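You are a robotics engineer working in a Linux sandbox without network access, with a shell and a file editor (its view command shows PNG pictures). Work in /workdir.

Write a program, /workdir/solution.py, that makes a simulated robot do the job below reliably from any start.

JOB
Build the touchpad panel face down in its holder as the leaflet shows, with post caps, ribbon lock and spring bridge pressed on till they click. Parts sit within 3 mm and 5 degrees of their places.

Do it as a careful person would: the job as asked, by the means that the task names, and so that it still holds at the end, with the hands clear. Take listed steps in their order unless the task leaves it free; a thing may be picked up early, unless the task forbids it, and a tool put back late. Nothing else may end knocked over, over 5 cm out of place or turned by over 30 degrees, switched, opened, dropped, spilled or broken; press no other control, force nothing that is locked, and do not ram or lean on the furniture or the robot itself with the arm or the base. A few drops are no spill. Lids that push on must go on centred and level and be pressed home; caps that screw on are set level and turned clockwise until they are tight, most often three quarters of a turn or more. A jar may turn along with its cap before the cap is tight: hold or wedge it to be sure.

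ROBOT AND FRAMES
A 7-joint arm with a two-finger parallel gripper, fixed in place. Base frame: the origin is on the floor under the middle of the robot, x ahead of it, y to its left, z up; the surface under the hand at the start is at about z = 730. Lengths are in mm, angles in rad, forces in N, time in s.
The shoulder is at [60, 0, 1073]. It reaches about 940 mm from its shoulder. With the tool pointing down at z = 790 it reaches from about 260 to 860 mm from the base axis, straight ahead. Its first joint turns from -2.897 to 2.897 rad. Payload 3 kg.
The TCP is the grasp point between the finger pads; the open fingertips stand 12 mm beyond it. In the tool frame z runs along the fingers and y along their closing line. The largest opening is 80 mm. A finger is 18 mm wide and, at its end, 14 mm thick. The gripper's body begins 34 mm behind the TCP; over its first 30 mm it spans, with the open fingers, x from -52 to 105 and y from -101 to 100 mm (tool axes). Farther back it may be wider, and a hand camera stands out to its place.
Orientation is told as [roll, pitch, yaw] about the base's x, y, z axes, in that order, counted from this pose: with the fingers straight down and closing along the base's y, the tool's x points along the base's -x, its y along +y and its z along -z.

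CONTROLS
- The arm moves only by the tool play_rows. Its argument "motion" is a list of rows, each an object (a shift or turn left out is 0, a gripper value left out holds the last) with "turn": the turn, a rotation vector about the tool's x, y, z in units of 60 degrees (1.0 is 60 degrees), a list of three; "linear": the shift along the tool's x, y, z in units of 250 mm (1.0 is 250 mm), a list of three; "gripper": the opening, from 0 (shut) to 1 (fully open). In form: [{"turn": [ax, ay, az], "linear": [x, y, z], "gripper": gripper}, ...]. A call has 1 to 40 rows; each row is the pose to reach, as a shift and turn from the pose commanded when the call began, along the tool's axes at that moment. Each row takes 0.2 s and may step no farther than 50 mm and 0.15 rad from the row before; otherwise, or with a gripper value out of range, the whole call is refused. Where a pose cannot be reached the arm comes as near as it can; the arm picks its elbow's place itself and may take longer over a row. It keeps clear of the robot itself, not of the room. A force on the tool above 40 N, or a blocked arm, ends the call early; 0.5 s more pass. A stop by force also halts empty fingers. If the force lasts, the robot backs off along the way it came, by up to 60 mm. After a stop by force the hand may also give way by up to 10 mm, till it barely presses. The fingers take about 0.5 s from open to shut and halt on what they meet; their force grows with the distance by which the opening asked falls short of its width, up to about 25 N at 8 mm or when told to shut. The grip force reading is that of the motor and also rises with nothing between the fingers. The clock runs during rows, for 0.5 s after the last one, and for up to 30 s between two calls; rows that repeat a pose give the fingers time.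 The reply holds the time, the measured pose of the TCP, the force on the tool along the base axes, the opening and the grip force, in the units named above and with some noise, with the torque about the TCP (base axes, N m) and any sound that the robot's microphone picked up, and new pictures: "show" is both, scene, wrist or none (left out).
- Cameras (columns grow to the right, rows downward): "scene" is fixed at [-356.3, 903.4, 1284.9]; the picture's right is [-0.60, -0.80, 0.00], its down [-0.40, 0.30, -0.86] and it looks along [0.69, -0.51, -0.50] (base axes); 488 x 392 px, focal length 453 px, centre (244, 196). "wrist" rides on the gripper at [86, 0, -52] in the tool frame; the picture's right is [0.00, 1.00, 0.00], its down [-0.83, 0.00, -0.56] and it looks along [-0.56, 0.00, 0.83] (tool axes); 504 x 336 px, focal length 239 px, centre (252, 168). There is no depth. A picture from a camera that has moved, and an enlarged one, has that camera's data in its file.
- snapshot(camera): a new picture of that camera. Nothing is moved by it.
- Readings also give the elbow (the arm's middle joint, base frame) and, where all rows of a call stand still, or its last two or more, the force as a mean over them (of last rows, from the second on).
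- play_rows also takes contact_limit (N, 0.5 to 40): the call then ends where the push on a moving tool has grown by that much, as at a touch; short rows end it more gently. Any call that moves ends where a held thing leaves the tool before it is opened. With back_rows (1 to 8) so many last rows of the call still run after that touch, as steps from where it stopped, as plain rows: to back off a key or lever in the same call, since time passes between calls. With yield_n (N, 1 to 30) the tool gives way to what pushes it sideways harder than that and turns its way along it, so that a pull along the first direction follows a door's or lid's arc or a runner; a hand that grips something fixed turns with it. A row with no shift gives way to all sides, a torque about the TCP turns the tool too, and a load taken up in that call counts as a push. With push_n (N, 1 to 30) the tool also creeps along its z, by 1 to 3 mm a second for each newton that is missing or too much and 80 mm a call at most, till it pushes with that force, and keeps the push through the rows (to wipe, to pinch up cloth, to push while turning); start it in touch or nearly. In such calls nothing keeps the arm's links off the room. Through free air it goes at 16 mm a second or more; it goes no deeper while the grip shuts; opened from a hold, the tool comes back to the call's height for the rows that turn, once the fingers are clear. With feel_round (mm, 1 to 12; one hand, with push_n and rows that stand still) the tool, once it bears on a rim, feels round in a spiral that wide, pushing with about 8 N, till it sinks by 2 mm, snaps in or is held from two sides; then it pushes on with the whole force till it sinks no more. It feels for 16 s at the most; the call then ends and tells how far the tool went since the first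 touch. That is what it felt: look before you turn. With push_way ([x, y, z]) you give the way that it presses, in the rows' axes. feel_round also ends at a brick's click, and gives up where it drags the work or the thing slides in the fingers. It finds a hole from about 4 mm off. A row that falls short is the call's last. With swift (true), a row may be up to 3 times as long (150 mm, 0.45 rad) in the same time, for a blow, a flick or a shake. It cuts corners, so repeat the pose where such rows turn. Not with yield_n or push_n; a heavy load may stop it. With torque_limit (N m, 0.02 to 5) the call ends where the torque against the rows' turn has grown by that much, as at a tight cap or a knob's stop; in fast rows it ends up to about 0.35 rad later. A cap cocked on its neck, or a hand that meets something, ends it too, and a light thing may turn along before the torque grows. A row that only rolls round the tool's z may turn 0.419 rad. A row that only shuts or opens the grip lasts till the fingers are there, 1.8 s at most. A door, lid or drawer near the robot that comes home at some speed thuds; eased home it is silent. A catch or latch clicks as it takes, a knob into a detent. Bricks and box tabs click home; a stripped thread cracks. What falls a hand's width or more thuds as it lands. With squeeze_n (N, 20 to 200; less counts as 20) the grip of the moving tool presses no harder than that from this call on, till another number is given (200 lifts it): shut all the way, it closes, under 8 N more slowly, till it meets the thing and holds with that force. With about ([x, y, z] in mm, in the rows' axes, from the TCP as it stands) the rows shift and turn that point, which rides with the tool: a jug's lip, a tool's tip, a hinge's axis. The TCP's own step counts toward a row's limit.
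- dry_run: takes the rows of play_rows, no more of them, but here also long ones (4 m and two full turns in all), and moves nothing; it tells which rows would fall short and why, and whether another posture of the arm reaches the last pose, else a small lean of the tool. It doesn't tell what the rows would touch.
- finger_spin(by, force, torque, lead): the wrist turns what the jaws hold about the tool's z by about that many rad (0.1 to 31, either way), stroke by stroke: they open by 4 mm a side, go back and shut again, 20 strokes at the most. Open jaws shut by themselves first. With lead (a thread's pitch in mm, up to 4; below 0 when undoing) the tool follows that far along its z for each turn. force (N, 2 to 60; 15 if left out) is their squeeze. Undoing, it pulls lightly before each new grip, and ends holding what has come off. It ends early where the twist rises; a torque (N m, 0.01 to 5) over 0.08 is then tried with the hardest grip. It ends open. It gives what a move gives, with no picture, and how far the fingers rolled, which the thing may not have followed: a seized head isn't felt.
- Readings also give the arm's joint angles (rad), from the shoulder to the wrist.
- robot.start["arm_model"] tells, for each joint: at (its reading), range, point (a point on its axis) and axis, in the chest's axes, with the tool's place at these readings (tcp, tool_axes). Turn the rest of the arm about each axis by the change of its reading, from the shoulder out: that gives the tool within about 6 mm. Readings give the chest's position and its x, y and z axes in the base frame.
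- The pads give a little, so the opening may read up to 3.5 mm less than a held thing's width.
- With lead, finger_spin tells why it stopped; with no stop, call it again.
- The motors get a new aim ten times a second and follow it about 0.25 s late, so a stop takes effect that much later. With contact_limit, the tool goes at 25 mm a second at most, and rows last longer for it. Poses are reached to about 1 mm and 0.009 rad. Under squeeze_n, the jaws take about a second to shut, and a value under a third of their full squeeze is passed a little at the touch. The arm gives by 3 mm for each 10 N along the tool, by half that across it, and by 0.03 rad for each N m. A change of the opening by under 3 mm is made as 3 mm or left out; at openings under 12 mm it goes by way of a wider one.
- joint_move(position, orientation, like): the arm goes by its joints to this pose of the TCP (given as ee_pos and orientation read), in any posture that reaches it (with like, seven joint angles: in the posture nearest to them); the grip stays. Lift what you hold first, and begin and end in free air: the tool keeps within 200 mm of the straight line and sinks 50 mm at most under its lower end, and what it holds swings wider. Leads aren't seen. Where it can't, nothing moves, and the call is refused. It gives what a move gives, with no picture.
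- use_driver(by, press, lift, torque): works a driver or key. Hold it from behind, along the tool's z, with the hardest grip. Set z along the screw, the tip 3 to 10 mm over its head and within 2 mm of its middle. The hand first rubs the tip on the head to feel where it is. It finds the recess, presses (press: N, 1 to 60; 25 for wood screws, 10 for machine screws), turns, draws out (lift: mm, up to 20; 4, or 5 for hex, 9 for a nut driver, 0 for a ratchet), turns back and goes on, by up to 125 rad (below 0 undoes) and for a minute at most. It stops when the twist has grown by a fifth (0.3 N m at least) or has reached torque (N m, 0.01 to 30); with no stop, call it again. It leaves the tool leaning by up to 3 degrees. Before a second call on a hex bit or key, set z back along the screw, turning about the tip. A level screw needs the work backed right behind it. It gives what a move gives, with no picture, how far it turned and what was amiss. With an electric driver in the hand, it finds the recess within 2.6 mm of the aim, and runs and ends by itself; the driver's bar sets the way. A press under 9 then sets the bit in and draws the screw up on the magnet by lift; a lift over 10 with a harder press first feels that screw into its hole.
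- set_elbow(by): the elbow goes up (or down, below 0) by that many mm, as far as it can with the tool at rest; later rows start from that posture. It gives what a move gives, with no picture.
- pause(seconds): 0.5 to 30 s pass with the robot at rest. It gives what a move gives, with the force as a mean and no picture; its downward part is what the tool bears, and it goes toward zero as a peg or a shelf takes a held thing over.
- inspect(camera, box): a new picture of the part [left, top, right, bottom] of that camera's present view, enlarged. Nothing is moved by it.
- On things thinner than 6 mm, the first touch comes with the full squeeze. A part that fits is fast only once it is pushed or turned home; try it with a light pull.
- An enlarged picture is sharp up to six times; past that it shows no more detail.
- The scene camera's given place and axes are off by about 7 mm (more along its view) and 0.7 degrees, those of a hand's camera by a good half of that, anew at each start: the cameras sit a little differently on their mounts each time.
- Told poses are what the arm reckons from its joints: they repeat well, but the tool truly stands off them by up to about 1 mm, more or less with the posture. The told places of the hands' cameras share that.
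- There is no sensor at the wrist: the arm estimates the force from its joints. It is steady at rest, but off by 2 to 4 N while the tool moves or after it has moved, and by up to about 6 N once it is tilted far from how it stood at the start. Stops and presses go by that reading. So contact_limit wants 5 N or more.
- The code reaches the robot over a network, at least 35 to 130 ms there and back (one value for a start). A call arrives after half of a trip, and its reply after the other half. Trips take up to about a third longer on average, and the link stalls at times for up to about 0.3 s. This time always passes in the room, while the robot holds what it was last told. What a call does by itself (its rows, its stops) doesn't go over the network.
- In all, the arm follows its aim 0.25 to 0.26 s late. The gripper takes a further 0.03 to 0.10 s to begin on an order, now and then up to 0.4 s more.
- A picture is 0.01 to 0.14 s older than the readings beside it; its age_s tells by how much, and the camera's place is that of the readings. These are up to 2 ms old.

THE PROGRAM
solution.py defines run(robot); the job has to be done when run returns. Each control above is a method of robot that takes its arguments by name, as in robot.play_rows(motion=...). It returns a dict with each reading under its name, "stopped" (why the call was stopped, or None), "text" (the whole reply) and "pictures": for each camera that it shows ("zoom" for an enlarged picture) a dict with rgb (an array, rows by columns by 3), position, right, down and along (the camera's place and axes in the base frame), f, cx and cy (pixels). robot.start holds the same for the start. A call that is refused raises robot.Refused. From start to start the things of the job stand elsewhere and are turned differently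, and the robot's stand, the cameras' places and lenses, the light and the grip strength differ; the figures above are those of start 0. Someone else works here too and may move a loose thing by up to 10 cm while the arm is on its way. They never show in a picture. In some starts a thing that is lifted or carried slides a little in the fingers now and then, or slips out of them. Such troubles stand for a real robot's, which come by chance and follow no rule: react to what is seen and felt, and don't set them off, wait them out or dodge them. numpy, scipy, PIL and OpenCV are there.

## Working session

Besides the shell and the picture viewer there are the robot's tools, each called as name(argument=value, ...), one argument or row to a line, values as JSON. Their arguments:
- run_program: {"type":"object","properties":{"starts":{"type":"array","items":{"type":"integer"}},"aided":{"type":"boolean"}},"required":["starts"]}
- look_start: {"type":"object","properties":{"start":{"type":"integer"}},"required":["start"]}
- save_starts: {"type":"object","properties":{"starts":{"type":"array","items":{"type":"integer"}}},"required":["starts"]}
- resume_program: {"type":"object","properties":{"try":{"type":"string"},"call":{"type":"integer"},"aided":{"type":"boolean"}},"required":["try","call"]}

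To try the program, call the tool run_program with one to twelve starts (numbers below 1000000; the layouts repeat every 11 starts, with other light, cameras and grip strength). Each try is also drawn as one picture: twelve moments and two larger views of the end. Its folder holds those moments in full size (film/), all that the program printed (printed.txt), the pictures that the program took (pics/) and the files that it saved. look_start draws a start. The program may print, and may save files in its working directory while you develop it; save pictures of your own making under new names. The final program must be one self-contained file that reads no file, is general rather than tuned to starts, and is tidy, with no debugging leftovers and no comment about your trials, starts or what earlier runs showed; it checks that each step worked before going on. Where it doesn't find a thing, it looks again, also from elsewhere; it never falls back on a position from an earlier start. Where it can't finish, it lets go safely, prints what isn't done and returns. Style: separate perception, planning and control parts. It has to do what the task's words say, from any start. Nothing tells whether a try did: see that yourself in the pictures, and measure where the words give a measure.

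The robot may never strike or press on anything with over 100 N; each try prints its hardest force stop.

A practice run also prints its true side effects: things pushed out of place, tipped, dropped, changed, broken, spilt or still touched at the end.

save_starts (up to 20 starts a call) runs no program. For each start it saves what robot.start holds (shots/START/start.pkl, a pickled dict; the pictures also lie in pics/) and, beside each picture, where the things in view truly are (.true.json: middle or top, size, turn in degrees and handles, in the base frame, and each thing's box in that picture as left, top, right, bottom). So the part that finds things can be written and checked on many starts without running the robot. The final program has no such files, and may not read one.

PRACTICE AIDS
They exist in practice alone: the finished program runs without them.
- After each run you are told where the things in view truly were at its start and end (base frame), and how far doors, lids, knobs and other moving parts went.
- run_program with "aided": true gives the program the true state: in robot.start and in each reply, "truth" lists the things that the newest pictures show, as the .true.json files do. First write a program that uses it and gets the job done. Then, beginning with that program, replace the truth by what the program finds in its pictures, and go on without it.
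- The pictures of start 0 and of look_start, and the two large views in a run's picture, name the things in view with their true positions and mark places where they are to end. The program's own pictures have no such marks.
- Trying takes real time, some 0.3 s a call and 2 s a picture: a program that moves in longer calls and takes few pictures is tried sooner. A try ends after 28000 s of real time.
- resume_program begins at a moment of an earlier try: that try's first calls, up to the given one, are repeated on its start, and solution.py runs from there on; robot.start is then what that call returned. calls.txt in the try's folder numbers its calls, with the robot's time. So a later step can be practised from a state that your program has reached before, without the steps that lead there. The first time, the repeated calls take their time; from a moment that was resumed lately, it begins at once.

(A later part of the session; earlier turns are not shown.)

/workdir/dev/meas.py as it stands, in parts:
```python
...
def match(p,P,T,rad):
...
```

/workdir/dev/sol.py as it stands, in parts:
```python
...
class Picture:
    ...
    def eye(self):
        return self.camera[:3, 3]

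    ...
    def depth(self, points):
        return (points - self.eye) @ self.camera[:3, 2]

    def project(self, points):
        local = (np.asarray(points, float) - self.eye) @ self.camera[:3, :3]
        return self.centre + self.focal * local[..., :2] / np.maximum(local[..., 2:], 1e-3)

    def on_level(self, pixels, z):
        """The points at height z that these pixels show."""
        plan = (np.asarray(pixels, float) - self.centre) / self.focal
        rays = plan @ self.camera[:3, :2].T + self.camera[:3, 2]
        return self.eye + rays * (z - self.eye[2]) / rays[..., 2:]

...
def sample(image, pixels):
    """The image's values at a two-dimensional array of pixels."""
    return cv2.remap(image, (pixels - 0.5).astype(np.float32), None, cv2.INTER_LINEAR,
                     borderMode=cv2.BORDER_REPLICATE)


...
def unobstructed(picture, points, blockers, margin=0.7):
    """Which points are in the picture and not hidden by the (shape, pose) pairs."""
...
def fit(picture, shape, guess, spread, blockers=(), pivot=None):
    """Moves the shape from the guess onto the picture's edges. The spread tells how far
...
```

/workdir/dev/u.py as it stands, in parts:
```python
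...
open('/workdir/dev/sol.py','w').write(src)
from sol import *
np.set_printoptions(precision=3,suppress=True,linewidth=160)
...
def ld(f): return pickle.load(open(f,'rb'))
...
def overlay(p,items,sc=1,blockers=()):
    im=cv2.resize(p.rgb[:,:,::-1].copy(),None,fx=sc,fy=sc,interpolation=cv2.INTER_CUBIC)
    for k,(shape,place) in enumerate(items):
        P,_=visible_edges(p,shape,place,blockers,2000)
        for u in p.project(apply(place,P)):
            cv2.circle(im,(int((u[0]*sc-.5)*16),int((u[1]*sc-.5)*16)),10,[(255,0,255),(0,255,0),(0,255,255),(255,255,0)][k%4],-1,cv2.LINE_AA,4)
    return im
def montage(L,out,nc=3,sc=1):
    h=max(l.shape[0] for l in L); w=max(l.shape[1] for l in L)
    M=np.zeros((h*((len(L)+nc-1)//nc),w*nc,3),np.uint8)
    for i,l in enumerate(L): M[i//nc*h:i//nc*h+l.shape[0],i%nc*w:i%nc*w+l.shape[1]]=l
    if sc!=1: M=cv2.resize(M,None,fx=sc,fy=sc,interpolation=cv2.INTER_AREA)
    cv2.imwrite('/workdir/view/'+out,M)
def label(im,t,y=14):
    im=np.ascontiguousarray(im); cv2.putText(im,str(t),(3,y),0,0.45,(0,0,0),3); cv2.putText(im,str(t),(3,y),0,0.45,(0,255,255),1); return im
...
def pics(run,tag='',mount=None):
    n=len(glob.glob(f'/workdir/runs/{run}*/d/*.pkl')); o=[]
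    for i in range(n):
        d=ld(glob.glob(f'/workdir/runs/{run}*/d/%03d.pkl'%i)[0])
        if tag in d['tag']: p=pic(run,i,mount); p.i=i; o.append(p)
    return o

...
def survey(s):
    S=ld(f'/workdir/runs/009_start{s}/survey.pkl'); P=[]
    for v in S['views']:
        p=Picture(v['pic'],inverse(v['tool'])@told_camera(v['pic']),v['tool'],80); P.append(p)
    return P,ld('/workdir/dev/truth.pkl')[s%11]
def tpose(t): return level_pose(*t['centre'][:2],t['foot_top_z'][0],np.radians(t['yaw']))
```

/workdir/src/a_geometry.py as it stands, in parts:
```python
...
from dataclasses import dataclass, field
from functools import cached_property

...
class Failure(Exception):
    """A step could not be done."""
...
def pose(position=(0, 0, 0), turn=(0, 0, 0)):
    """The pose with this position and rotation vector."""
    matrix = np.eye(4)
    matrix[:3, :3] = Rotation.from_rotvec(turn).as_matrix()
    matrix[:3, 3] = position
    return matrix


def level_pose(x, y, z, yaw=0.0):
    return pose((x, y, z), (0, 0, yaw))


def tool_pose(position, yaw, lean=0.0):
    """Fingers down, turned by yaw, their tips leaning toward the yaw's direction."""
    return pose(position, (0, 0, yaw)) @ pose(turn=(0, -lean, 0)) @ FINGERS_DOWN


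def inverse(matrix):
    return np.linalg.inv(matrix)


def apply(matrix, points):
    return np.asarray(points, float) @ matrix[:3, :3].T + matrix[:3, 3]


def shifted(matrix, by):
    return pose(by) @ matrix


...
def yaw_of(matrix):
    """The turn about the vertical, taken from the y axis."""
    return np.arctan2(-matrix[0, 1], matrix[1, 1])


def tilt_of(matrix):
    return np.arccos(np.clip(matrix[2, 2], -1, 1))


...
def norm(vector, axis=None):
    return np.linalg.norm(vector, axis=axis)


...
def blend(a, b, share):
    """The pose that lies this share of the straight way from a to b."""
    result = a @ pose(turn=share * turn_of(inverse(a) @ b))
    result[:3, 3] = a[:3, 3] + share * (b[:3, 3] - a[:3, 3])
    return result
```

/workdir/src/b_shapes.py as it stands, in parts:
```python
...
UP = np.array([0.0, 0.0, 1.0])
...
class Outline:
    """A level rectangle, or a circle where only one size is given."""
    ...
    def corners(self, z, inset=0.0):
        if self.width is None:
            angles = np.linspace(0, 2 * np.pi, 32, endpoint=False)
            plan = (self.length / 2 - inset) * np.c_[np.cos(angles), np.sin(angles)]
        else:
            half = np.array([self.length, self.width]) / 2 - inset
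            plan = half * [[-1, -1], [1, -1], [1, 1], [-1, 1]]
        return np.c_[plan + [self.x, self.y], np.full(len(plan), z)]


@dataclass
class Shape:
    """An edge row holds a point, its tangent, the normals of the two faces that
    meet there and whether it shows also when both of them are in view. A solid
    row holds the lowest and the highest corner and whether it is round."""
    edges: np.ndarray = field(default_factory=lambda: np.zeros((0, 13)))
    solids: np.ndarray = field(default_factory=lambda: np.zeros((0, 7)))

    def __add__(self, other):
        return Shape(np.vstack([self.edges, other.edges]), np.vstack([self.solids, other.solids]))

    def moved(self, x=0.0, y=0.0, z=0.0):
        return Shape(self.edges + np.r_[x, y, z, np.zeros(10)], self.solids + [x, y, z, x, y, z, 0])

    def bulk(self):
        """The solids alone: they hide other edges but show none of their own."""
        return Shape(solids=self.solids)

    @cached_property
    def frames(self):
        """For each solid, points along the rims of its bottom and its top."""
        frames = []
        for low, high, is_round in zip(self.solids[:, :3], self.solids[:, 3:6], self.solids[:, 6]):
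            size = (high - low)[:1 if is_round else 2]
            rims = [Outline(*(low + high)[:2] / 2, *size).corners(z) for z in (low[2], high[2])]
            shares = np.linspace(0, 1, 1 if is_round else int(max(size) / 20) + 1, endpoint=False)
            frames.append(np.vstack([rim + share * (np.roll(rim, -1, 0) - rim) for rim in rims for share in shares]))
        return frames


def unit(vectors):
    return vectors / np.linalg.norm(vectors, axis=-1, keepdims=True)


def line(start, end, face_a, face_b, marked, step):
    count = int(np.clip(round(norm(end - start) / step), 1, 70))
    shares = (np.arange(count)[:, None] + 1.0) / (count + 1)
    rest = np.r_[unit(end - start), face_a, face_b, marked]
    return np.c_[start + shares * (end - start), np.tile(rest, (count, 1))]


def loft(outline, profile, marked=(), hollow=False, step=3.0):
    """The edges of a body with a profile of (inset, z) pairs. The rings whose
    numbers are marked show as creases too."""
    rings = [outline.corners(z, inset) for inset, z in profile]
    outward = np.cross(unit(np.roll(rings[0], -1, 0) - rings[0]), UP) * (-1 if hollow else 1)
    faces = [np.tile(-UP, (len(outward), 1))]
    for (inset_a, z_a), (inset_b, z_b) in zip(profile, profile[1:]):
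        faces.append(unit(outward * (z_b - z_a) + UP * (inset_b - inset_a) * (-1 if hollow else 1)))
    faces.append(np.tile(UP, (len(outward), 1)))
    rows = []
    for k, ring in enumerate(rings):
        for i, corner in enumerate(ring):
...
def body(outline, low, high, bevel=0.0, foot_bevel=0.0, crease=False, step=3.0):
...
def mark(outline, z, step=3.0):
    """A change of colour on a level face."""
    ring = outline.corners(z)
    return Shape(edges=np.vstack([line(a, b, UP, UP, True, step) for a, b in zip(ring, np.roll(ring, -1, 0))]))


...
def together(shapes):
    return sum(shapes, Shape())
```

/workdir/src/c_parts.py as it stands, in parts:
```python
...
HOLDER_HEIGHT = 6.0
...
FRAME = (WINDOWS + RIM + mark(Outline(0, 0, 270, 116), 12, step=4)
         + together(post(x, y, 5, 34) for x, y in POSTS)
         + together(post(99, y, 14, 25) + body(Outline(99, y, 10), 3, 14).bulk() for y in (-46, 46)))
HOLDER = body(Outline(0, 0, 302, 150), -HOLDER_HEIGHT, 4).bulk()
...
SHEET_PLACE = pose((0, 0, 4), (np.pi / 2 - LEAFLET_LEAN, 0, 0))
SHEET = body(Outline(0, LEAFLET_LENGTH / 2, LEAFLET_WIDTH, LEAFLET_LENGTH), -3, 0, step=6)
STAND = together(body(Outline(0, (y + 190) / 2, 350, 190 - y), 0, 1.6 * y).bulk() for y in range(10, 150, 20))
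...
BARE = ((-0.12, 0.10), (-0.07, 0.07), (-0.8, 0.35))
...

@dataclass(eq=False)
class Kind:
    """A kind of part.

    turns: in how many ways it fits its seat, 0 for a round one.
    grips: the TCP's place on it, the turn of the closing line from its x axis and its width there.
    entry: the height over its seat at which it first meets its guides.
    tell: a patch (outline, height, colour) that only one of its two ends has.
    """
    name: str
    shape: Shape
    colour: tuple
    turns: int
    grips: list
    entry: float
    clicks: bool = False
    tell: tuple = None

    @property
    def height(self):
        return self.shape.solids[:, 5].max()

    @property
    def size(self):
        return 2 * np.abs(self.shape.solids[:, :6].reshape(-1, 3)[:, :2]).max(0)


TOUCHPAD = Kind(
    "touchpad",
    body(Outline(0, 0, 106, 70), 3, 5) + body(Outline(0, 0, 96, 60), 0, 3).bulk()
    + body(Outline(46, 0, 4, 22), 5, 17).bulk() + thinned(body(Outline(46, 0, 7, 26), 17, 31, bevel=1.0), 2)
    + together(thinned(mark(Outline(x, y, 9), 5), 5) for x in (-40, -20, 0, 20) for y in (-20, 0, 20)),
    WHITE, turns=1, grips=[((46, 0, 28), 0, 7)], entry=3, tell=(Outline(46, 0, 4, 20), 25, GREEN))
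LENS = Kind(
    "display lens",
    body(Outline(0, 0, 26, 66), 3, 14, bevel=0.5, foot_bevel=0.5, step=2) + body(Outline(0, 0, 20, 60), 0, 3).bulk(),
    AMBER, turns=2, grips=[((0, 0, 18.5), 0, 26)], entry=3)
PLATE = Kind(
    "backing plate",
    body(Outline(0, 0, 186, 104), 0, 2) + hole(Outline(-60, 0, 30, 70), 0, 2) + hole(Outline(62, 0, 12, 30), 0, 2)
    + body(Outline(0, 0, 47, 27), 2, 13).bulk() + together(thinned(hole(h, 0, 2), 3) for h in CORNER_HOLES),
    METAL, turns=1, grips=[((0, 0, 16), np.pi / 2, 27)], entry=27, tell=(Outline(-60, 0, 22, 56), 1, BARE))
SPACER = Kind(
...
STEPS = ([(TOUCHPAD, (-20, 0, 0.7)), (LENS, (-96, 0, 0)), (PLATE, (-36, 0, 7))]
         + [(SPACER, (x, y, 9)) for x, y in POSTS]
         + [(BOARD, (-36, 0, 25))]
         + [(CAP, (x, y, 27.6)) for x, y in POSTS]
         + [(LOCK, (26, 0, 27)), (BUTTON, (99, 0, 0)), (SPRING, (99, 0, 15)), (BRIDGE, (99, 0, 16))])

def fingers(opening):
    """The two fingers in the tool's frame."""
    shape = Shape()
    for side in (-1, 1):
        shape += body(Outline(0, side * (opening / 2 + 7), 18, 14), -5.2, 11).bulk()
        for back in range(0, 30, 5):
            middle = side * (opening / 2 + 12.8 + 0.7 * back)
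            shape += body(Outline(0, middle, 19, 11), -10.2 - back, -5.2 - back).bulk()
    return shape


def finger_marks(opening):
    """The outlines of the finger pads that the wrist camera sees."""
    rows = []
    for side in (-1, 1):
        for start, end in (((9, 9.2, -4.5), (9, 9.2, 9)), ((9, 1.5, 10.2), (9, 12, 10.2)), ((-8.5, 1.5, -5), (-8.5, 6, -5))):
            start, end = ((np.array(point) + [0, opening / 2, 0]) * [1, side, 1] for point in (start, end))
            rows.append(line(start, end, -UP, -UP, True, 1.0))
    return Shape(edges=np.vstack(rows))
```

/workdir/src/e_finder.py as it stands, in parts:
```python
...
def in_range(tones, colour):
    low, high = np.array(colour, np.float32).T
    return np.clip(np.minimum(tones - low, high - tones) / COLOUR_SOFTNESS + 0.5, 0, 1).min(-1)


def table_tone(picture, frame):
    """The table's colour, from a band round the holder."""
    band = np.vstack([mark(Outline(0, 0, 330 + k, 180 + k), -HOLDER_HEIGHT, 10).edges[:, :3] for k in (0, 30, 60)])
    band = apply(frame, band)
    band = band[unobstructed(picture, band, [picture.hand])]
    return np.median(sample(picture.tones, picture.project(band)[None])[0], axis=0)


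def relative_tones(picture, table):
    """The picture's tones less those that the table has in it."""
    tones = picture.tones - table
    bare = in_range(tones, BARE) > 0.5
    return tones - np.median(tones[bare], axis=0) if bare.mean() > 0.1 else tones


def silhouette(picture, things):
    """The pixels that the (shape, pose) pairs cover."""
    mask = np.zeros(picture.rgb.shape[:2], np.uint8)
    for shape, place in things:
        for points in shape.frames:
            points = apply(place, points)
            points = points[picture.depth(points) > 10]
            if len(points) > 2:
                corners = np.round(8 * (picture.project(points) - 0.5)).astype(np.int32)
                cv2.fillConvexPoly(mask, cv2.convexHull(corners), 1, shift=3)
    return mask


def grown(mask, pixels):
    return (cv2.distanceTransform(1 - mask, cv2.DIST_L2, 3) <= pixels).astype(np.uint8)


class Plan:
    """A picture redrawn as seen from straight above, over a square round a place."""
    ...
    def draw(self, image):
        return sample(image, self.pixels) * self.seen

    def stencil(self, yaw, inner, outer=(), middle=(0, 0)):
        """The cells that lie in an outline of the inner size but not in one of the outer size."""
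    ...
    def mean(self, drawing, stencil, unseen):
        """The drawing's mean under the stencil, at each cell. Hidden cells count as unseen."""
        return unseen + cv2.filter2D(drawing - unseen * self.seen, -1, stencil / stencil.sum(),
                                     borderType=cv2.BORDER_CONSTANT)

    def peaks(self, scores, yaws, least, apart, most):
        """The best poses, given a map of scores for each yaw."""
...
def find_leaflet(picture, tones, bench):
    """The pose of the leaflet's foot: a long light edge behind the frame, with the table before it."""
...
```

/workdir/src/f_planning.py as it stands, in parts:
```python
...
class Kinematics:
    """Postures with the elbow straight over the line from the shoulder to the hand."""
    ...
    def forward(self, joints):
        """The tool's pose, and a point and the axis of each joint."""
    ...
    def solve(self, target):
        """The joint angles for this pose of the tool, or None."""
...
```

```bash
cd /workdir && cat > dev/h8.py <<'E'
from u import *
M=ld('dev/mount8.pkl'); L=[]
for tag in ('spacer table','spring table','lens table','bridge table','lock table','button table','spring hand','lens hand','bridge hand'):
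    p=pics('014',tag)[0]; L.append(label(p.rgb[:,:,::-1].copy(),tag+' %s f%.0f'%(p.rgb.shape,p.focal)))
montage([cv2.resize(l,(504,336),interpolation=cv2.INTER_AREA) for l in L],'t.png',nc=3)
E
python3 dev/h8.py; grep -E "^[a-z]|  in |  feel|  in2|TRUE|placed" runs/014_start8/printed.txt | cut -c1-150 | head -24
```

```text
mount [89.95, -0.93, -52.68, -0.4749, -0.467, 1.5214] frame [653.72, 110.27, 736.43, -0.0, -0.0, -1.5722]
touchpad (-20, 0, 0)
   in t 43.2 off [-0.65, 0.6, -1.7, -0.0028, -0.0083, 0.0001] F [1.1, 0.6, 0.1] open 6.2 time_s: 43.2 | joints allow a turn about the tool's z of: [2.
   feel t 60.5 off [0.41, 0.7, -0.37, -0.0136, -0.0333, -0.017] F [2.9, 2.2, 3.7] open 6.2 time_s: 60.5 | joints allow a turn about the tool's z of: [
   in2 t 61.3 off [0.71, 0.6, -0.36, -0.0117, -0.0323, -0.008] F [0.6, 0.7, -0.1] open 6.2 time_s: 61.3 | joints allow a turn about the tool's z of: [
  placed [-1.1, 0.48, -0.0, -0.0085, 0.0062, 0.0082] 0.93 214
  TRUE [('touchpad', [653.0, 131.0, 752.0], [737.0, 768.0], 0)]
display lens (-96, 0, 0)
   in t 86.0 off [-0.83, 0.42, 1.35, -0.0023, -0.0013, -0.0007] F [0.5, 0.6, -1.7] open 25.1 time_s: 86.0 | joints allow a turn about the tool's z of:
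  placed [0.68, -0.68, -1.92, 0.0102, 0.0002, -0.0] 0.97 101
  TRUE [('display lens', [653.0, 207.0, 743.0], [736.0, 750.0], 0)]
backing plate (-36, 0, 5)
   in t 113.8 off [-0.23, 0.24, -1.82, -0.006, -0.008, -0.0008] F [1.2, 1.8, -2.7] open 27.6 time_s: 113.8 | joints allow a turn about the tool's z of
   feel t 119.8 off [1.37, 1.83, -1.41, 0.001, -0.01, -0.0038] F [0.9, 1.8, -2.2] open 27.6 time_s: 119.8 | joints allow a turn about the tool's z of:
   in2 t 121.1 off [1.27, 1.83, -1.41, -0.001, -0.01, -0.0058] F [0.8, 2.0, -2.8] open 27.6 time_s: 121.1 | joints allow a turn about the tool's z of:
  placed [1.19, -1.36, 0.92, -0.0018, -0.002, -0.0005] 0.8 270
  TRUE [('backing plate', [653.0, 145.0, 750.0], [743.0, 756.0], 0)]
grey spacer (-121, -43, 7)
   in t 146.7 off [-0.55, -0.12, -1.36, 0.0, -0.0049, -0.0] F [-0.3, 0.7, -0.6] open 11.2 time_s: 146.7 | joints allow a turn about the tool's z of: [
  placed [0.1, 0.76, 1.32, -0.0045, 0.0011, -0.0] 0.81 112
  TRUE [('grey spacer', [611.0, 231.0, 753.0], [745.0, 761.0], 0)]
grey spacer (-121, 43, 7)
   in t 173.9 off [0.1, -0.0, -1.64, -0.0044, 0.0008, 0.002] F [-0.1, 0.3, -1.9] open 10.8 time_s: 173.9 | joints allow a turn about the tool's z of: 
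   feel t 180.4 off [1.4, -1.1, -1.34, -0.0064, -0.0052, 0.002] F [0.3, 1.1, -2.0] open 10.8 time_s: 180.4 | joints allow a turn about the tool's z of
```

View /workdir/view/t.png

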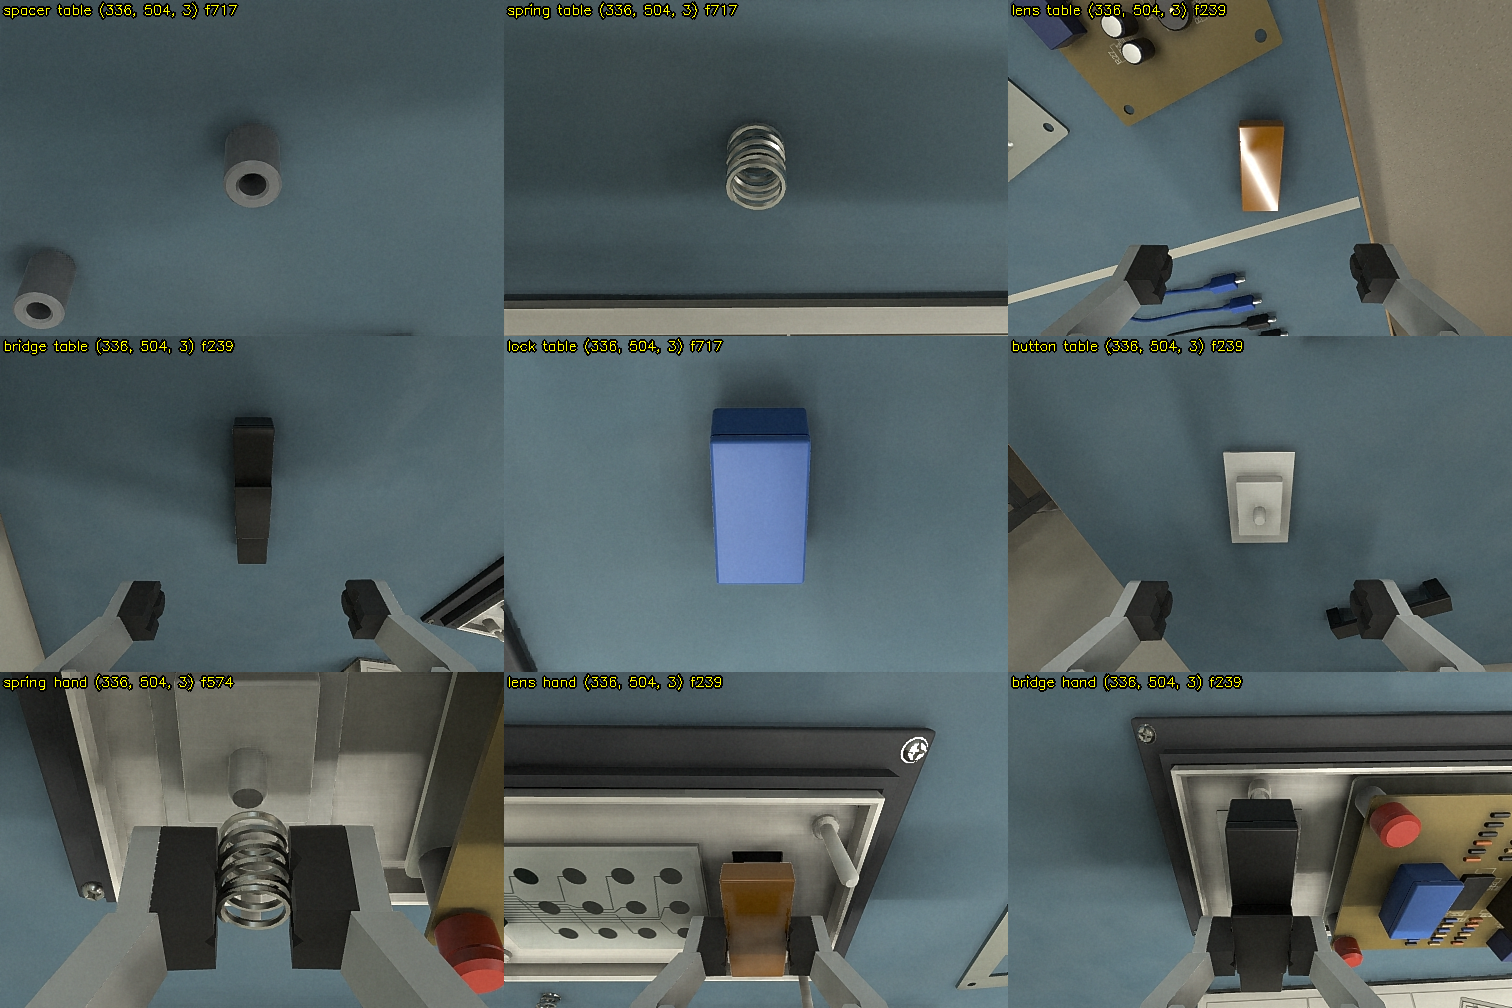

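```bash
cd /workdir && python3 - <<'E'
s=open('src/e_finder.py').read()
a=s.index('@dataclass(eq=False)\nclass Item')
s=s[:a]+'''@dataclass(eq=False)
class Item:
    """A part where it was seen. Merit tells, from 0 to 1, how well it matched."""
    kind: Kind
    pose: np.ndarray
    merit: float = 1.0

    @property
    def solid(self):
        return self.kind.shape, self.pose

    def overlaps(self, other):
        return min(distance(self.pose[None, :3, 3] + 2 * UP, *other.solid),
                   distance(other.pose[None, :3, 3] + 2 * UP, *self.solid)) < 6


def patch_share(picture, tones, place, tell):
    """How much of a patch on a part has the patch's colour."""
    outline, z, colour = tell
    points = apply(place, mark(outline, z, 2).edges[:, :3])
    shares = in_range(sample(tones, picture.project(points)[None])[0], colour)
    return np.where(unobstructed(picture, points, [picture.hand]), shares, 0.3).mean()


def appraise(picture, tones, kind, guess, spread, blockers, covered):
    """Fits a part near the guess and tells how well its edges, colour and surroundings match."""
    seen, sureness = fit(picture, kind.shape, guess, spread, blockers), 1.0
    if kind.tell:
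        ends = [seen.pose, seen.pose @ level_pose(0, 0, 0, np.pi)]
        shares = [patch_share(picture, tones, end, kind.tell) for end in ends]
        seen = fit(picture, kind.shape, ends[np.argmax(shares)], spread / 2, blockers)
        sureness = np.clip(0.5 + np.ptp(shares), 0, 1)
    scale = picture.focal / picture.depth(seen.pose[:3, 3])
    mask = silhouette(picture, [(kind.shape, seen.pose)])
    inside = (mask > 0) & (covered == 0)
    ring = (grown(mask, 2 + 6 * scale) > grown(mask, 1 + scale)) & (covered == 0)
    if not inside.any() or not ring.any():
        return Item(kind, guess, 0)
    rims = apply(seen.pose, np.vstack(kind.shape.rims))
    shown = unobstructed(picture, rims[::len(rims) // 100 + 1], blockers).mean()
    colour = in_range(tones[inside], kind.colour).mean()
    around = in_range(tones[ring], BARE).mean()
    merit = seen.support * np.sqrt(colour * shown) * around * sureness
    item = Item(kind, level_pose(*seen.pose[:2, 3], guess[2, 3], yaw_of(seen.pose)), merit)
    item.dbg = np.round((seen.support, colour, around, shown, sureness, scale), 2)  #DBG
    return item


def find_parts(picture, tones, kind, place, reach, blockers, most):
    """The parts of a kind that stand on the table within reach of the place, best first."""
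    covered = grown(silhouette(picture, blockers), 2)
    size = kind.size if kind.turns else kind.size[:1]
    step = float(np.clip(min(size) / 7, 2, 6))
    level, slack = (3, 4) if min(size) > 40 else (kind.height / 2, 0.6 * kind.height)
    plan = Plan(picture, shifted(place, (0, 0, level)), reach, step, covered)
    key, bare = plan.draw(in_range(tones, kind.colour)), plan.draw(in_range(tones, BARE))
    around = (bare + plan.seen - key) / 2
    yaws = np.linspace(0, np.pi, 18, endpoint=False) if kind.turns else np.zeros(1)
    scores = [plan.mean(key, plan.stencil(yaw, size), 0.3)
              + plan.mean(around, plan.stencil(yaw, size + slack + 16, size + slack), 0.6) - 1 for yaw in yaws]
    spread = np.array([step, step, 0.2, 0.002, 0.002, 0.06 if kind.turns else 1e-4])
    items = [appraise(picture, tones, kind, shifted(guess, (0, 0, -level)), spread, blockers, covered)
             for _, guess in plan.peaks(scores, yaws, 0.35, max(size) / 2 + 8, most)]
    return sorted(items, key=lambda item: -item.merit)


def coil_contrast(picture, item):
    """How much the lightness varies up the side of a round part that faces the camera."""
    toward = unit((picture.eye - item.pose[:3, 3]) * [1, 1, 0])
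    columns = [apply(pose(item.pose[:3, 3], (0, 0, turn)), 6 * toward) for turn in (-0.5, 0, 0.5)]
    points = np.array(columns)[:, None] + np.linspace(2.5, 13.5, 30)[:, None] * UP
    return sample(picture.tones[..., 2], picture.project(points)).std(1).mean()


class World:
    """What is known of the table. The bench axes lie on the table under the frame, y away from the robot."""
    LEAST_MERIT = 0.3

    def __init__(self, frame, table):
        self.frame, self.table = frame, table
        self.leaflet = None
        self.seen_low, self.seen_high = np.array([-250.0, -100.0]), np.array([250.0, 250.0])
        self.loose, self.built = [], []

    @property
    def table_z(self):
        return self.frame[2, 3] - HOLDER_HEIGHT

    @property
    def bench(self):
        facing = self.frame[:2, 1] @ self.frame[:2, 3] > 0
        return level_pose(*self.frame[:2, 3], self.table_z, yaw_of(self.frame) + (0 if facing else np.pi))

    def fixtures(self):
        things = [(HOLDER, self.frame), (FRAME, self.frame)] + [item.solid for item in self.built]
        if self.leaflet is not None:
            things += [(SHEET, self.leaflet @ SHEET_PLACE), (STAND, self.leaflet)]
        return things

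    def obstacles(self, but=None):
        """All that is in the hand's way. Where no table was seen beside or behind, a wall is assumed."""
        (left, _), (right, back) = self.seen_low, self.seen_high
        walls = Shape(solids=np.array([[left - 999, -999, 0, left, 999, 999, 0], [right, -999, 0, 1999, 999, 999, 0],
                                       [-999, max(back, 300), 0, 999, 1999, 999, 0]]))
        return self.fixtures() + [item.solid for item in self.loose if item is not but] + [(walls, self.bench)]

    def chart(self, picture):
        """Notes how far the table goes, and where the leaflet stands."""
        tones = relative_tones(picture, self.table)
        bare = cv2.erode((in_range(tones, BARE) > 0.5).astype(np.uint8), np.ones((3, 3)))
        points = picture.on_level(np.argwhere(bare[::3, ::3])[:, ::-1] * 3 + 0.5, self.table_z)
        points = points[(picture.depth(points) > 0) & (norm(points - picture.eye, 1) < 2.2 * (picture.eye[2] - self.table_z))]
        if len(points) > 200:
            points = np.sort(apply(inverse(self.bench), points)[:, :2], axis=0)
            self.seen_low, self.seen_high = np.minimum(self.seen_low, points[10]), np.maximum(self.seen_high, points[-10])
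        if self.leaflet is None:
            self.leaflet = find_leaflet(picture, tones, self.bench)

    def take_stock(self, pictures, wanted):
        """Finds the loose parts afresh; wanted tells how many of each kind. Tells whether all were found."""
        views = [(picture, relative_tones(picture, self.table)) for picture in pictures]
        self.loose = []
        for kind in sorted(wanted, key=lambda kind: -kind.size.prod()):
            blockers = self.fixtures() + [item.solid for item in self.loose]
            found = []
            for picture, tones in views:
                middle = level_pose(*picture.on_level(picture.centre, self.table_z), yaw_of(picture.tool))
                found += find_parts(picture, tones, kind, middle, 400, blockers + [picture.hand], wanted[kind] + 1)
            kept = []
            for item in sorted(found, key=lambda item: -item.merit):
                if item.merit > self.LEAST_MERIT and not any(item.overlaps(other) for other in kept + self.loose):
                    kept.append(item)
            self.loose += kept[:wanted[kind]]
            dbg('stock', kind.name, [(apply(inverse(self.bench), i.pose[:3, 3])[:2].round().tolist(), round(i.merit, 2)) for i in kept])  #DBG
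        return len(self.loose) == sum(wanted.values())
'''
open('src/e_finder.py','w').write(s)
s=open('src/b_shapes.py').read()
a=s.index('    @cached_property\n    def frames'); b=s.index('def unit(')
s=s[:a]+'''    @cached_property
    def rims(self):
        """For each solid, points along the rims of its bottom and its top."""
        return [np.vstack([outline.border(z, 20) for z in (low, high)]) for outline, low, high in self.prisms()]

    @cached_property
    def skin(self):
        """Points all over the faces of the solids."""
        points = []
        for outline, low, high in self.prisms():
            points += [outline.border(z, 8) for z in np.linspace(low, high, int((high - low) / 12) + 2)]
            points += [outline.border(z, 8, inset) for z in (low, high)
                       for inset in np.arange(7, min(outline.length, outline.width or np.inf) / 2, 8)]
        return np.vstack(points)

    def prisms(self):
        for low, high, is_round in zip(self.solids[:, :3], self.solids[:, 3:6], self.solids[:, 6]):
            yield Outline(*(low + high)[:2] / 2, *(high - low)[:1 if is_round else 2]), low[2], high[2]


def distance(points, shape, place, most=60.0):
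    """How near the points come to the shape's solids: below 0 inside them, and no more than most."""
    points = apply(inverse(place), points)
    low, high = shape.solids[:, :3], shape.solids[:, 3:6]
    points = points[np.all((points > low.min(0) - most) & (points < high.max(0) + most), axis=1)]
    offsets = np.abs(points[:, None] - (low + high) / 2)
    is_round = shape.solids[:, 6] > 0
    offsets[:, is_round, 0] = norm(offsets[:, is_round, :2], 2)
    offsets[:, is_round, 1] = 0
    excess = offsets - (high - low) / 2
    return np.min(norm(np.maximum(excess, 0), 2) + np.minimum(excess.max(2), 0), initial=most)


'''+s[b:]
s=s.replace('''        return np.c_[plan + [self.x, self.y], np.full(len(plan), z)]
''','''        return np.c_[plan + [self.x, self.y], np.full(len(plan), z)]

    def border(self, z, step, inset=0.0):
        """Points all round, at most about a step apart."""
        corners = self.corners(z, inset)
        if self.width is None:
            return corners[::2 if self.length < 40 else 1]
        return np.vstack([np.linspace(a, b, int(norm(b - a) / step) + 1, endpoint=False)
                          for a, b in zip(corners, np.roll(corners, -1, 0))])
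''')
open('src/b_shapes.py','w').write(s)
s=open('src/e_finder.py').read().replace('shape.frames','shape.rims'); open('src/e_finder.py','w').write(s)
s=open('src/c_parts.py').read()
s=s.replace('def fingers(opening):','@lru_cache\ndef fingers(opening):')
s=s.replace('''def finger_marks''','''def hand_body(mount):
    """The gripper's body with the camera, and the wrist, in the tool's frame."""
    x, y, z = mount[:3, 3]
    return together(body(outline, low, high).bulk() for outline, low, high in (
        (Outline(0, 0, 46, 206), -105, -33), (Outline(-41, 0, 24, 36), -90, -44), (Outline(50, 0, 56, 20), -95, -60),
        (Outline(x, y, 42, 34), z - 30, z + 12), (Outline(0, 0, 106), -250, -105), (Outline(0, -62, 70, 70), -148, -105)))


def finger_marks''')
s=s.replace('grips=[((0, 0, 16), np.pi / 2, 27)], entry=27, tell','grips=[((0, 0, 16), np.pi / 2, 27), ((0, 0, 16), 0, 47)], entry=27,\n    tell')
open('src/c_parts.py','w').write(s)
s=open('src/a_geometry.py').read().replace('import cached_property','import cached_property, lru_cache'); open('src/a_geometry.py','w').write(s)
s=open('dev/u.py').read().replace('from sol import *','import sol\nsol.dbg=lambda *a:print(*a) if getattr(sol,"V",0) else None\nfrom sol import *'); open('dev/u.py','w').write(s)
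E
cat >> src/f_planning.py <<'E'


# ---------------------------------------------------------------------------
# Planning: grasps and routes
# ---------------------------------------------------------------------------

SPARE_OPENING = 14.0
RELEASE_OPENING = 7.0
APPROACH = np.array([0, 0, 65.0])


@dataclass
class Grasp:
    """The tool's pose in a part's frame, and the part's width there."""
    tool: np.ndarray
    width: float

    @property
    def held(self):
        return inverse(self.tool)


def grasp_on(grip, turn=0.0, lean=0.0):
    """A grip of a kind, turned about the vertical and leaning about the middle of the pads."""
    position, closing, width = grip
    return Grasp(tool_pose(np.array(position) - 6 * UP, closing + np.pi / 2 + turn, lean) @ pose((0, 0, -6)), width)


class Planner:
    """Chooses grasps and routes that the arm reaches and that keep it clear of all that is known."""
    LEANS = (0.15, 0.3, 0.45, 0.6)

    def __init__(self, kinematics, world, mount):
        self.kinematics, self.world = kinematics, world
        self.hand = hand_body(mount).skin

    def clearance(self, joints, opening, obstacles, load=np.zeros((0, 3)), most=15.0):
        """The gap round the hand, the forearm and the load (points in the tool's frame)."""
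        tool, pivots, _ = self.kinematics.forward(joints)
        points = apply(tool, np.vstack([self.hand, fingers(round(opening)).skin, load]))
        forearm = np.vstack([np.linspace(pivots[3], pivots[5], 6), pivots[6]])
        above_table = points[:len(self.hand), 2].min() - self.world.table_z - 3
        return min([above_table] + [distance(points, *thing, most) for thing in obstacles]
                   + [distance(forearm, *thing, most + 75) - 75 for thing in obstacles[-1:]])

    def stance(self, tool, opening, obstacles):
        """The cost of coming down to this pose from above, infinite where that cannot be done."""
        postures = [self.kinematics.solve(shifted(tool, share * APPROACH)) for share in (0, 1)]
        if any(joints is None or joints[5] < 0.15 for joints in postures):
            return np.inf
        room = 15.0
        for share in (0, 0.25, 1):
            room = min(room, self.clearance((1 - share) * postures[0] + share * postures[1], opening, obstacles))
            if room < 0.5:
                return np.inf
        return 0.3 * abs(postures[0][6]) + 8 / room

    def turns(self, item):
        if item.kind.turns:
            return [0, np.pi]
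        return self.kinematics.bearing(item.pose[:3, 3]) - yaw_of(item.pose) + np.arange(16) * np.pi / 8

    def to_seat(self, item, seat, stance=None):
        """The best upright grasp of the item, with the item's pose on the seat, or None."""
        kind, obstacles = item.kind, self.world.obstacles(but=item)
        options = []
        for turn in self.turns(item):
            grasp = grasp_on(kind.grips[0], turn)
            cost = self.stance(item.pose @ grasp.tool, grasp.width + SPARE_OPENING, obstacles)
            options.append((cost, grasp))
        options.sort(key=lambda option: option[0])
        plans = []
        for cost, grasp in options[:2 if kind.turns else 1]:
            ends = {0: np.arange(4) * np.pi / 2 - yaw_of(grasp.tool), 1: [0], 2: [0, np.pi]}[kind.turns]
            for goal in (seat @ level_pose(0, 0, 0, end) for end in ends if cost < np.inf):
                plans.append((cost + 2 * self.stance(goal @ grasp.tool, grasp.width + RELEASE_OPENING, obstacles), grasp, goal))
        cost, grasp, goal = min(plans, key=lambda plan: plan[0], default=(np.inf, None, None))
        return (grasp, goal) if cost < np.inf else None

    def leaning_grasp(self, item):
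        """The best grasp with the least lean, for an item that cannot be taken upright, or None."""
        obstacles = self.world.obstacles(but=item)
        best = (np.inf, None)
        for lean in (0,) + self.LEANS:
            for number, grip in enumerate(item.kind.grips):
                for turn, side in product(self.turns(item), (-1, 1)):
                    grasp, cost = grasp_on(grip, turn, side * lean), 4 * lean + 2 * number
                    if cost < best[0]:
                        cost += self.stance(item.pose @ grasp.tool, grasp.width + SPARE_OPENING, obstacles)
                        best = min(best, (cost, grasp), key=lambda option: option[0])
        return best[1]

    def resting_place(self, item, grasp, seat):
        """A free place near the item where it can be set down and taken upright, or None."""
        bench, obstacles = self.world.bench, self.world.obstacles(but=item)
        grid = apply(bench, [(x, y, 0) for x in range(-400, 401, 20) for y in range(-160, 161, 20)])
        for position in sorted(grid, key=lambda position: norm(position - item.pose[:3, 3])):
            if self.kinematics.distance(position) > 750:
                continue
            swing = self.kinematics.bearing(position) - self.kinematics.bearing(item.pose[:3, 3])
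            for turn in (0, -0.8, 0.8, -1.6, 1.6) if item.kind.turns else (0,):
                place = level_pose(*position, yaw_of(item.pose) + swing + turn)
                rims = apply(place, np.vstack(item.kind.shape.rims))
                if (apply(inverse(bench), rims)[:, 1].min() > self.world.seen_low[1] + 20
                        and min(distance(rims, *thing) for thing in obstacles) > 20
                        and self.stance(place @ grasp.tool, grasp.width + SPARE_OPENING, obstacles) < 3
                        and self.to_seat(item, seat, place)):
                    return place
        return None

    def route(self, joints, target, opening, obstacles, load=np.zeros((0, 3))):
        """Poses with their postures, to be gone through by the joints, that lead to the target."""
        def is_clear(postures):
            for a, b in zip(postures, postures[1:]):
                steps = int(np.abs(b - a) @ [40, 35, 25, 25, 10, 12, 6]) + 3
                if any(self.clearance(between, opening, obstacles, load) < margin for between in np.linspace(a, b, steps)[1:-1]):
                    return False
            return True

        start, goal = self.kinematics.forward(joints)[0], self.kinematics.solve(target)
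        if goal is None:
            raise Failure("a pose is out of reach")
        margin = min([9] + [self.clearance(end, opening, obstacles, load) - 2 for end in (joints, goal)])
        detours = [[]]
        for rise, pull in ((40, 0), (90, 0), (60, 100), (150, 60), (200, 160)):
            over = [self.raised(end, rise, pull) for end in (start, target)]
            detours += [[self.raised(blend(start, target, 0.5), rise, pull)], over[:1], over[1:], over]
        for detour in detours:
            postures = [self.kinematics.solve(via) for via in detour] + [goal]
            if all(posture is not None for posture in postures) and is_clear([joints] + postures):
                return list(zip(detour + [target], postures))
        raise Failure("there is no clear way")

    def raised(self, tool, rise, pull):
        """The pose lifted, and drawn toward the robot as far as that leaves room."""
        bearing = self.kinematics.bearing(tool[:3, 3])
        pull = min(pull, self.kinematics.distance(tool[:3, 3]) - 380)
        return shifted(tool, (-pull * np.cos(bearing), -pull * np.sin(bearing), rise))
E
python3 - <<'E'
s=open('/workdir/src/f_planning.py').read()
s=s.replace('''    def to_seat(self, item, seat, stance=None):
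        """The best upright grasp of the item, with the item's pose on the seat, or None."""
        kind, obstacles = item.kind, self.world.obstacles(but=item)
''','''    def to_seat(self, item, seat, place=None):
        """The best upright grasp of the item (were it at this place) with its pose on the seat, or None."""
        kind, obstacles = item.kind, self.world.obstacles(but=item)
        item = item if place is None else Item(kind, place)
''')
open('/workdir/src/f_planning.py','w').write(s)
s=open('/workdir/src/a_geometry.py').read().replace('lru_cache\n','lru_cache\nfrom itertools import product\n',1); open('/workdir/src/a_geometry.py','w').write(s)
E
cat > dev/h9.py <<'E'
from u import *
st=ld('shots/0/start.pkl'); K=Kinematics(st)
t,pv,ax=K.forward(K.solve(tool_pose((600,0,750),0))); print(pv.round())
mount=pose((86,0,-52))
for s in map(int,sys.argv[1:]):
    P,T=survey(s+11); F=tpose([t for t in T if t['name']=='panel frame'][0])
    W=World(F,table_tone(P[1],F))
    for k in (1,0,2,4,5): W.chart(P[k])
    W.loose=[Item(k,tpose(t)) for t in T for k in set(k for k,_ in STEPS) if k.name==t['name']]
    pl=Planner(K,W,mount); out=[]; t0=time.time(); q=K.solve(tool_pose(F[:3,3]+[0,0,100],0.8))
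    for kind,seat in STEPS:
        it=[i for i in W.loose if i.kind is kind][0]; S=F@pose(seat)
        r=pl.to_seat(it,S)
        if r is None:
            g=pl.leaning_grasp(it)
            pos=apply(inverse(W.bench),it.pose[:3,3])[:2].round()
            if g is None: out.append(f'\n   NO {kind.name} {pos} r{K.distance(it.pose[:3,3]):.0f}'); W.loose.remove(it); continue
            rp=pl.resting_place(it,g,S); qq=K.solve(it.pose@g.tool)
            out.append(f'\n   fetch {kind.name} {pos} r{K.distance(it.pose[:3,3]):.0f} lean {np.pi-tilt_of(g.tool):.2f} w{g.width} q7 {qq[6]:.1f} clr {pl.clearance(qq,g.width+14,W.obstacles(it)):.0f} -> '+('None' if rp is None else str(apply(inverse(W.bench),rp[:3,3])[:2].round())))
            if rp is None: W.loose.remove(it); continue
            it.pose=rp; r=pl.to_seat(it,S)
        g,goal=r; qa=K.solve(it.pose@g.tool); qb=K.solve(goal@g.tool)
        ca,cb=pl.clearance(qa,g.width+14,W.obstacles(it)),pl.clearance(qb,g.width+7,W.obstacles(it))
        r1=pl.route(q,shifted(it.pose@g.tool,APPROACH),80,W.obstacles())
        r2=pl.route(r1[-1][1],shifted(goal@g.tool,(0,0,max(kind.entry+8,52-seat[2]))),g.width,W.obstacles(it),apply(g.held,kind.shape.skin)); q=r2[-1][1]
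        out.append(f'{kind.name.split()[-1][:4]} {ca:.0f}/{cb:.0f} {qb[6]:.0f}'+'*'*(len(r1)-1)+'+'*(len(r2)-1)+';')
        W.loose.remove(it); W.built.append(Item(kind,goal))
    print(s,W.seen_low.round(),W.seen_high.round(),'%.1fs'%(time.time()-t0),*out)
E
python3 dev/h9.py 0 1 2 3 4 5 6 7 8 9 10
```

```text
[[  60.    0. 1073.]
 [  60.    0. 1073.]
 [ 235.    0. 1336.]
 [ 304.    0. 1290.]
 [ 512.    0.  957.]
 [ 512.    0.  957.]
 [ 600.    0.  850.]]
0 [-739. -243.] [544. 431.] 11.1s touc 15/14 0; lens 15/2 0; 
   fetch backing plate [-363.  169.] r840 lean 0.45 w47 q7 -2.2 clr 15 -> [-300.  100.] plat 15/6 -1; 
   fetch grey spacer [ -71. -192.] r390 lean 0.15 w12 q7 -0.6 clr 15 -> [-120. -140.] spac 15/4 -1; spac 15/4 -1; spac 15/6 0; spac 15/6 0; boar 15/15 0; cap 15/5 0+; cap 15/5 0*; cap 15/5 0; 
   fetch post cap [  75. -201.] r361 lean 0.15 w14 q7 0.0 clr 15 -> [ 100. -120.] cap 12/5 0; 
   fetch ribbon lock [ -27. -178.] r391 lean 0.15 w20 q7 0.4 clr 15 -> [ -20. -120.] lock 15/6 0; butt 15/2 -0; spri 15/6 -0; brid 15/9 -0;
1 [-848. -251.] [543. 427.] 10.6s touc 7/14 -3; lens 15/2 0; plat 15/6 2; 
   fetch grey spacer [ 123. -218.] r384 lean 0.15 w12 q7 0.0 clr 15 -> [ 140. -160.] spac 13/4 -1; spac 15/4 -1; spac 15/6 -0; spac 15/6 -0; 
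   fetch circuit board [-188. -154.] r431 lean 0.15 w32 q7 0.4 clr 15 -> [-180. -140.] boar 15/15 -0; 
   fetch post cap [ -17. -164.] r399 lean 0.15 w14 q7 0.0 clr 15 -> [ -20. -120.] cap 15/5 0; cap 15/5 0*; cap 15/5 -0*; 
   NO post cap [ 7. 85.] r649 lock 15/6 -0; butt 15/2 -0; 
   fetch button spring [469. -59.] r721 lean 0.15 w13 q7 0.5 clr 14 -> [400. -60.] spri 15/6 -0; brid 15/9 -0;
2 [-684. -248.] [552. 435.] 14.2s touc 15/14 0; lens 15/2 0; 
   fetch backing plate [-377.   87.] r829 lean 0.30 w27 q7 0.8 clr 15 -> [-300.   20.] plat 15/6 -1; spac 15/4 -1; 
   fetch grey spacer [ 118. -135.] r411 lean 0.15 w12 q7 0.0 clr 15 -> [  40. -120.] spac 15/4 -1; 
   fetch grey spacer [ 245. -144.] r409 lean 0.15 w12 q7 0.0 clr 15 -> [ 280. -120.] spac 15/6 0; spac 15/6 0; boar 15/15 0; cap 15/5 1+; cap 15/5 0*; cap 15/5 0; 
   fetch post cap [ 176. -120.] r425 lean 0.15 w14 q7 0.0 clr 15 -> [ 180. -100.] cap 15/4 0; lock 15/6 0; butt 6/2 0; 
   fetch button spring [ 376. -195.] r411 lean 0.15 w13 q7 0.0 clr 15 -> [ 380. -160.] spri 15/6 0; 
   fetch spring bridge [ 245. -217.] r338 lean 0.15 w22 q7 0.4 clr 15 -> [ 240. -120.] brid 15/9 0;
3 [-743. -246.] [541. 419.] 13.7s touc 15/14 0; lens 15/2 0; 
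   fetch backing plate [-366.  139.] r816 lean 0.15 w27 q7 0.3 clr 15 -> [280. 120.] plat 6/6 2+; 
   fetch grey spacer [  30. -164.] r398 lean 0.15 w12 q7 0.0 clr 15 -> [  60. -120.] spac 15/4 -1; spac 15/4 -1; spac 15/6 0; 
   fetch grey spacer [  24. -127.] r435 lean 0.15 w12 q7 0.0 clr 15 -> [  20. -120.] spac 15/6 0; boar 15/15 0; cap 15/5 0; 
   fetch post cap [ 227. -192.] r409 lean 0.15 w14 q7 0.0 clr 15 -> [ 240. -160.] cap 15/5 0+; cap 11/5 0; cap 15/5 0; 
   fetch ribbon lock [ -28. -195.] r375 lean 0.15 w20 q7 0.2 clr 15 -> [ -80. -140.] lock 15/6 0*+; butt 15/2 -0; spri 15/6 -0; brid 15/9 -0;
4 [-790. -247.] [545. 391.] 9.3s 
   NO touchpad [259. 115.] r818 lens 15/4 0; 
   fetch backing plate [-391.  103.] r860 lean 0.45 w27 q7 -3.1 clr 15 -> [-340.    0.] plat 15/8 -2; spac 15/4 -1; spac 15/4 -1; spac 15/6 -0; spac 15/6 -0; boar 15/15 0; cap 15/5 0+; cap 15/5 0+; cap 9/5 -0; 
   fetch post cap [186. 158.] r840 lean 0.30 w14 q7 -0.5 clr 6 -> [200.  60.] cap 15/5 -0; lock 15/6 -0; butt 15/2 -0; spri 15/6 -0; brid 15/8 -0;
5 [-745. -249.] [548. 375.] 6.9s touc 15/14 0; lens 8/2 0; 
   NO backing plate [-361.   98.] r864 spac 15/4 -1; spac 15/4 -1; spac 15/6 0; spac 14/6 0; boar 15/15 0; cap 15/5 0; cap 11/5 0+; cap 2/5 0; cap 15/5 0; 
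   NO ribbon lock [ 55. 106.] r768 butt 6/2 -0; spri 15/6 -0; brid 15/8 -0;
6 [-832. -250.] [552. 431.] 17.3s touc 15/14 -0; lens 15/2 0; plat 15/6 2; spac 15/4 -1; 
   fetch grey spacer [-158. -178.] r370 lean 0.15 w12 q7 0.0 clr 15 -> [-160. -100.] spac 15/4 -1; 
   fetch grey spacer [  -4. -194.] r317 lean 0.15 w12 q7 0.0 clr 15 -> [-160. -100.] spac 15/6 -0; 
   fetch grey spacer [  13. -149.] r362 lean 0.15 w12 q7 0.0 clr 15 -> [ 160. -100.] spac 14/6 -0; boar 15/15 0; cap 15/5 0; cap 15/5 0*; 
   fetch post cap [ -34. -107.] r405 lean 0.15 w14 q7 0.0 clr 15 -> [-200.  -60.] cap 15/5 -0; 
   fetch post cap [ 275. -187.] r424 lean 0.15 w14 q7 0.0 clr 15 -> [ 280. -160.] cap 15/5 -0; 
   NO ribbon lock [333. 235.] r817 butt 7/2 -0; spri 8/6 -0; 
   NO spring bridge [477. -37.] r671
7 [-730. -249.] [549. 405.] 11.2s touc 15/14 0; lens 15/2 0; 
   fetch backing plate [-334.   89.] r844 lean 0.30 w47 q7 -0.0 clr 15 -> [-380.  -60.] plat 15/6 2; spac 15/4 -1; 
   fetch grey spacer [-34. 161.] r828 lean 0.30 w12 q7 0.0 clr 9 -> [-200.   40.] spac 15/4 -1; spac 15/6 0; spac 15/6 0; boar 15/15 0; cap 15/5 0; cap 15/5 0*; cap 15/5 0; 
   fetch post cap [187. 174.] r847 lean 0.30 w14 q7 0.0 clr 11 -> [200.  60.] cap 15/5 0; lock 15/6 0; butt 15/2 -0; spri 15/6 -0; 
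   fetch spring bridge [ 477. -108.] r698 lean 0.15 w22 q7 1.5 clr 12 -> [ 400. -100.] brid 15/8 -0;
8 [-726. -245.] [544. 424.] 9.6s touc 15/14 0; lens 15/2 0; plat 15/6 -1; 
   fetch grey spacer [ 227. -199.] r412 lean 0.15 w12 q7 0.0 clr 15 -> [ 220. -160.] spac 15/4 -1; spac 13/4 -1; 
   fetch grey spacer [  -3. -215.] r396 lean 0.15 w12 q7 0.0 clr 15 -> [  20. -160.] spac 15/6 0; 
   fetch grey spacer [ 116. -172.] r422 lean 0.15 w12 q7 0.0 clr 15 -> [ 140. -140.] spac 12/6 0; boar 15/15 0; cap 15/4 0; cap 15/5 0; cap 15/5 0*; cap 1/5 0*; lock 15/6 0*; butt 15/2 0; spri 11/6 0; brid 15/8 0;
9 [-752. -251.] [543. 424.] 11.5s touc 15/14 -3; lens 15/2 0; plat 15/6 2+; spac 15/4 -1; 
   fetch grey spacer [ 143. -147.] r424 lean 0.15 w12 q7 0.0 clr 15 -> [ 140. -120.] spac 15/4 -1; 
   fetch grey spacer [-199. -206.] r435 lean 0.15 w12 q7 0.0 clr 15 -> [-180. -160.] spac 13/6 0; spac 15/6 0; boar 15/15 0; cap 13/5 0+; cap 15/5 0+; 
   fetch post cap [ -93. -168.] r420 lean 0.15 w14 q7 0.0 clr 15 -> [-100. -140.] cap 15/5 0; cap 15/5 0; lock 15/6 0; butt 12/2 -0; 
   fetch button spring [ 100. -207.] r358 lean 0.15 w13 q7 0.0 clr 15 -> [ 100. -120.] spri 15/6 -0; brid 15/9 -0;
10 [-796. -251.] [540. 424.] 11.3s touc 15/14 -0; lens 15/2 0; plat 15/6 2+; spac 14/4 -1; 
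   fetch grey spacer [-115. -150.] r428 lean 0.15 w12 q7 0.0 clr 15 -> [-120. -140.] spac 15/4 -1; 
   fetch grey spacer [  18. -165.] r396 lean 0.15 w12 q7 0.4 clr 15 -> [  20. -120.] spac 15/6 -0; spac 15/6 -0; boar 15/15 0; cap 15/5 0; 
   fetch post cap [  57. -154.] r411 lean 0.15 w14 q7 0.0 clr 15 -> [  60. -120.] cap 15/5 0+; cap 15/5 -0; cap 11/5 -0; lock 15/6 -0; butt 15/2 -0; 
   NO button spring [375. 224.] r870 brid 15/12 -0;
```

```bash
cd /workdir && cat > dev/h10.py <<'E'
from u import *
L=[]; F=level_pose(653.72,110.27,736.2,-1.5722)
M=ld('dev/mount8.pkl')
H=body(Outline(0,0,302,150),-6,0,crease=True,step=8)+body(Outline(0,0,284,130),0,6,crease=True,step=8)
for p in pics('014','cal',M)[:2]: L.append(overlay(p,[(H,F)],sc=1.5))
for tag in ('plate table','plate hand'):
    p=pics('014',tag)[0]; L.append(cv2.resize(p.rgb[:,:,::-1],None,fx=1.5,fy=1.5,interpolation=cv2.INTER_CUBIC))
montage(L,'t.png',nc=2)
E
python3 dev/h10.py
```

```text
(no output)
```

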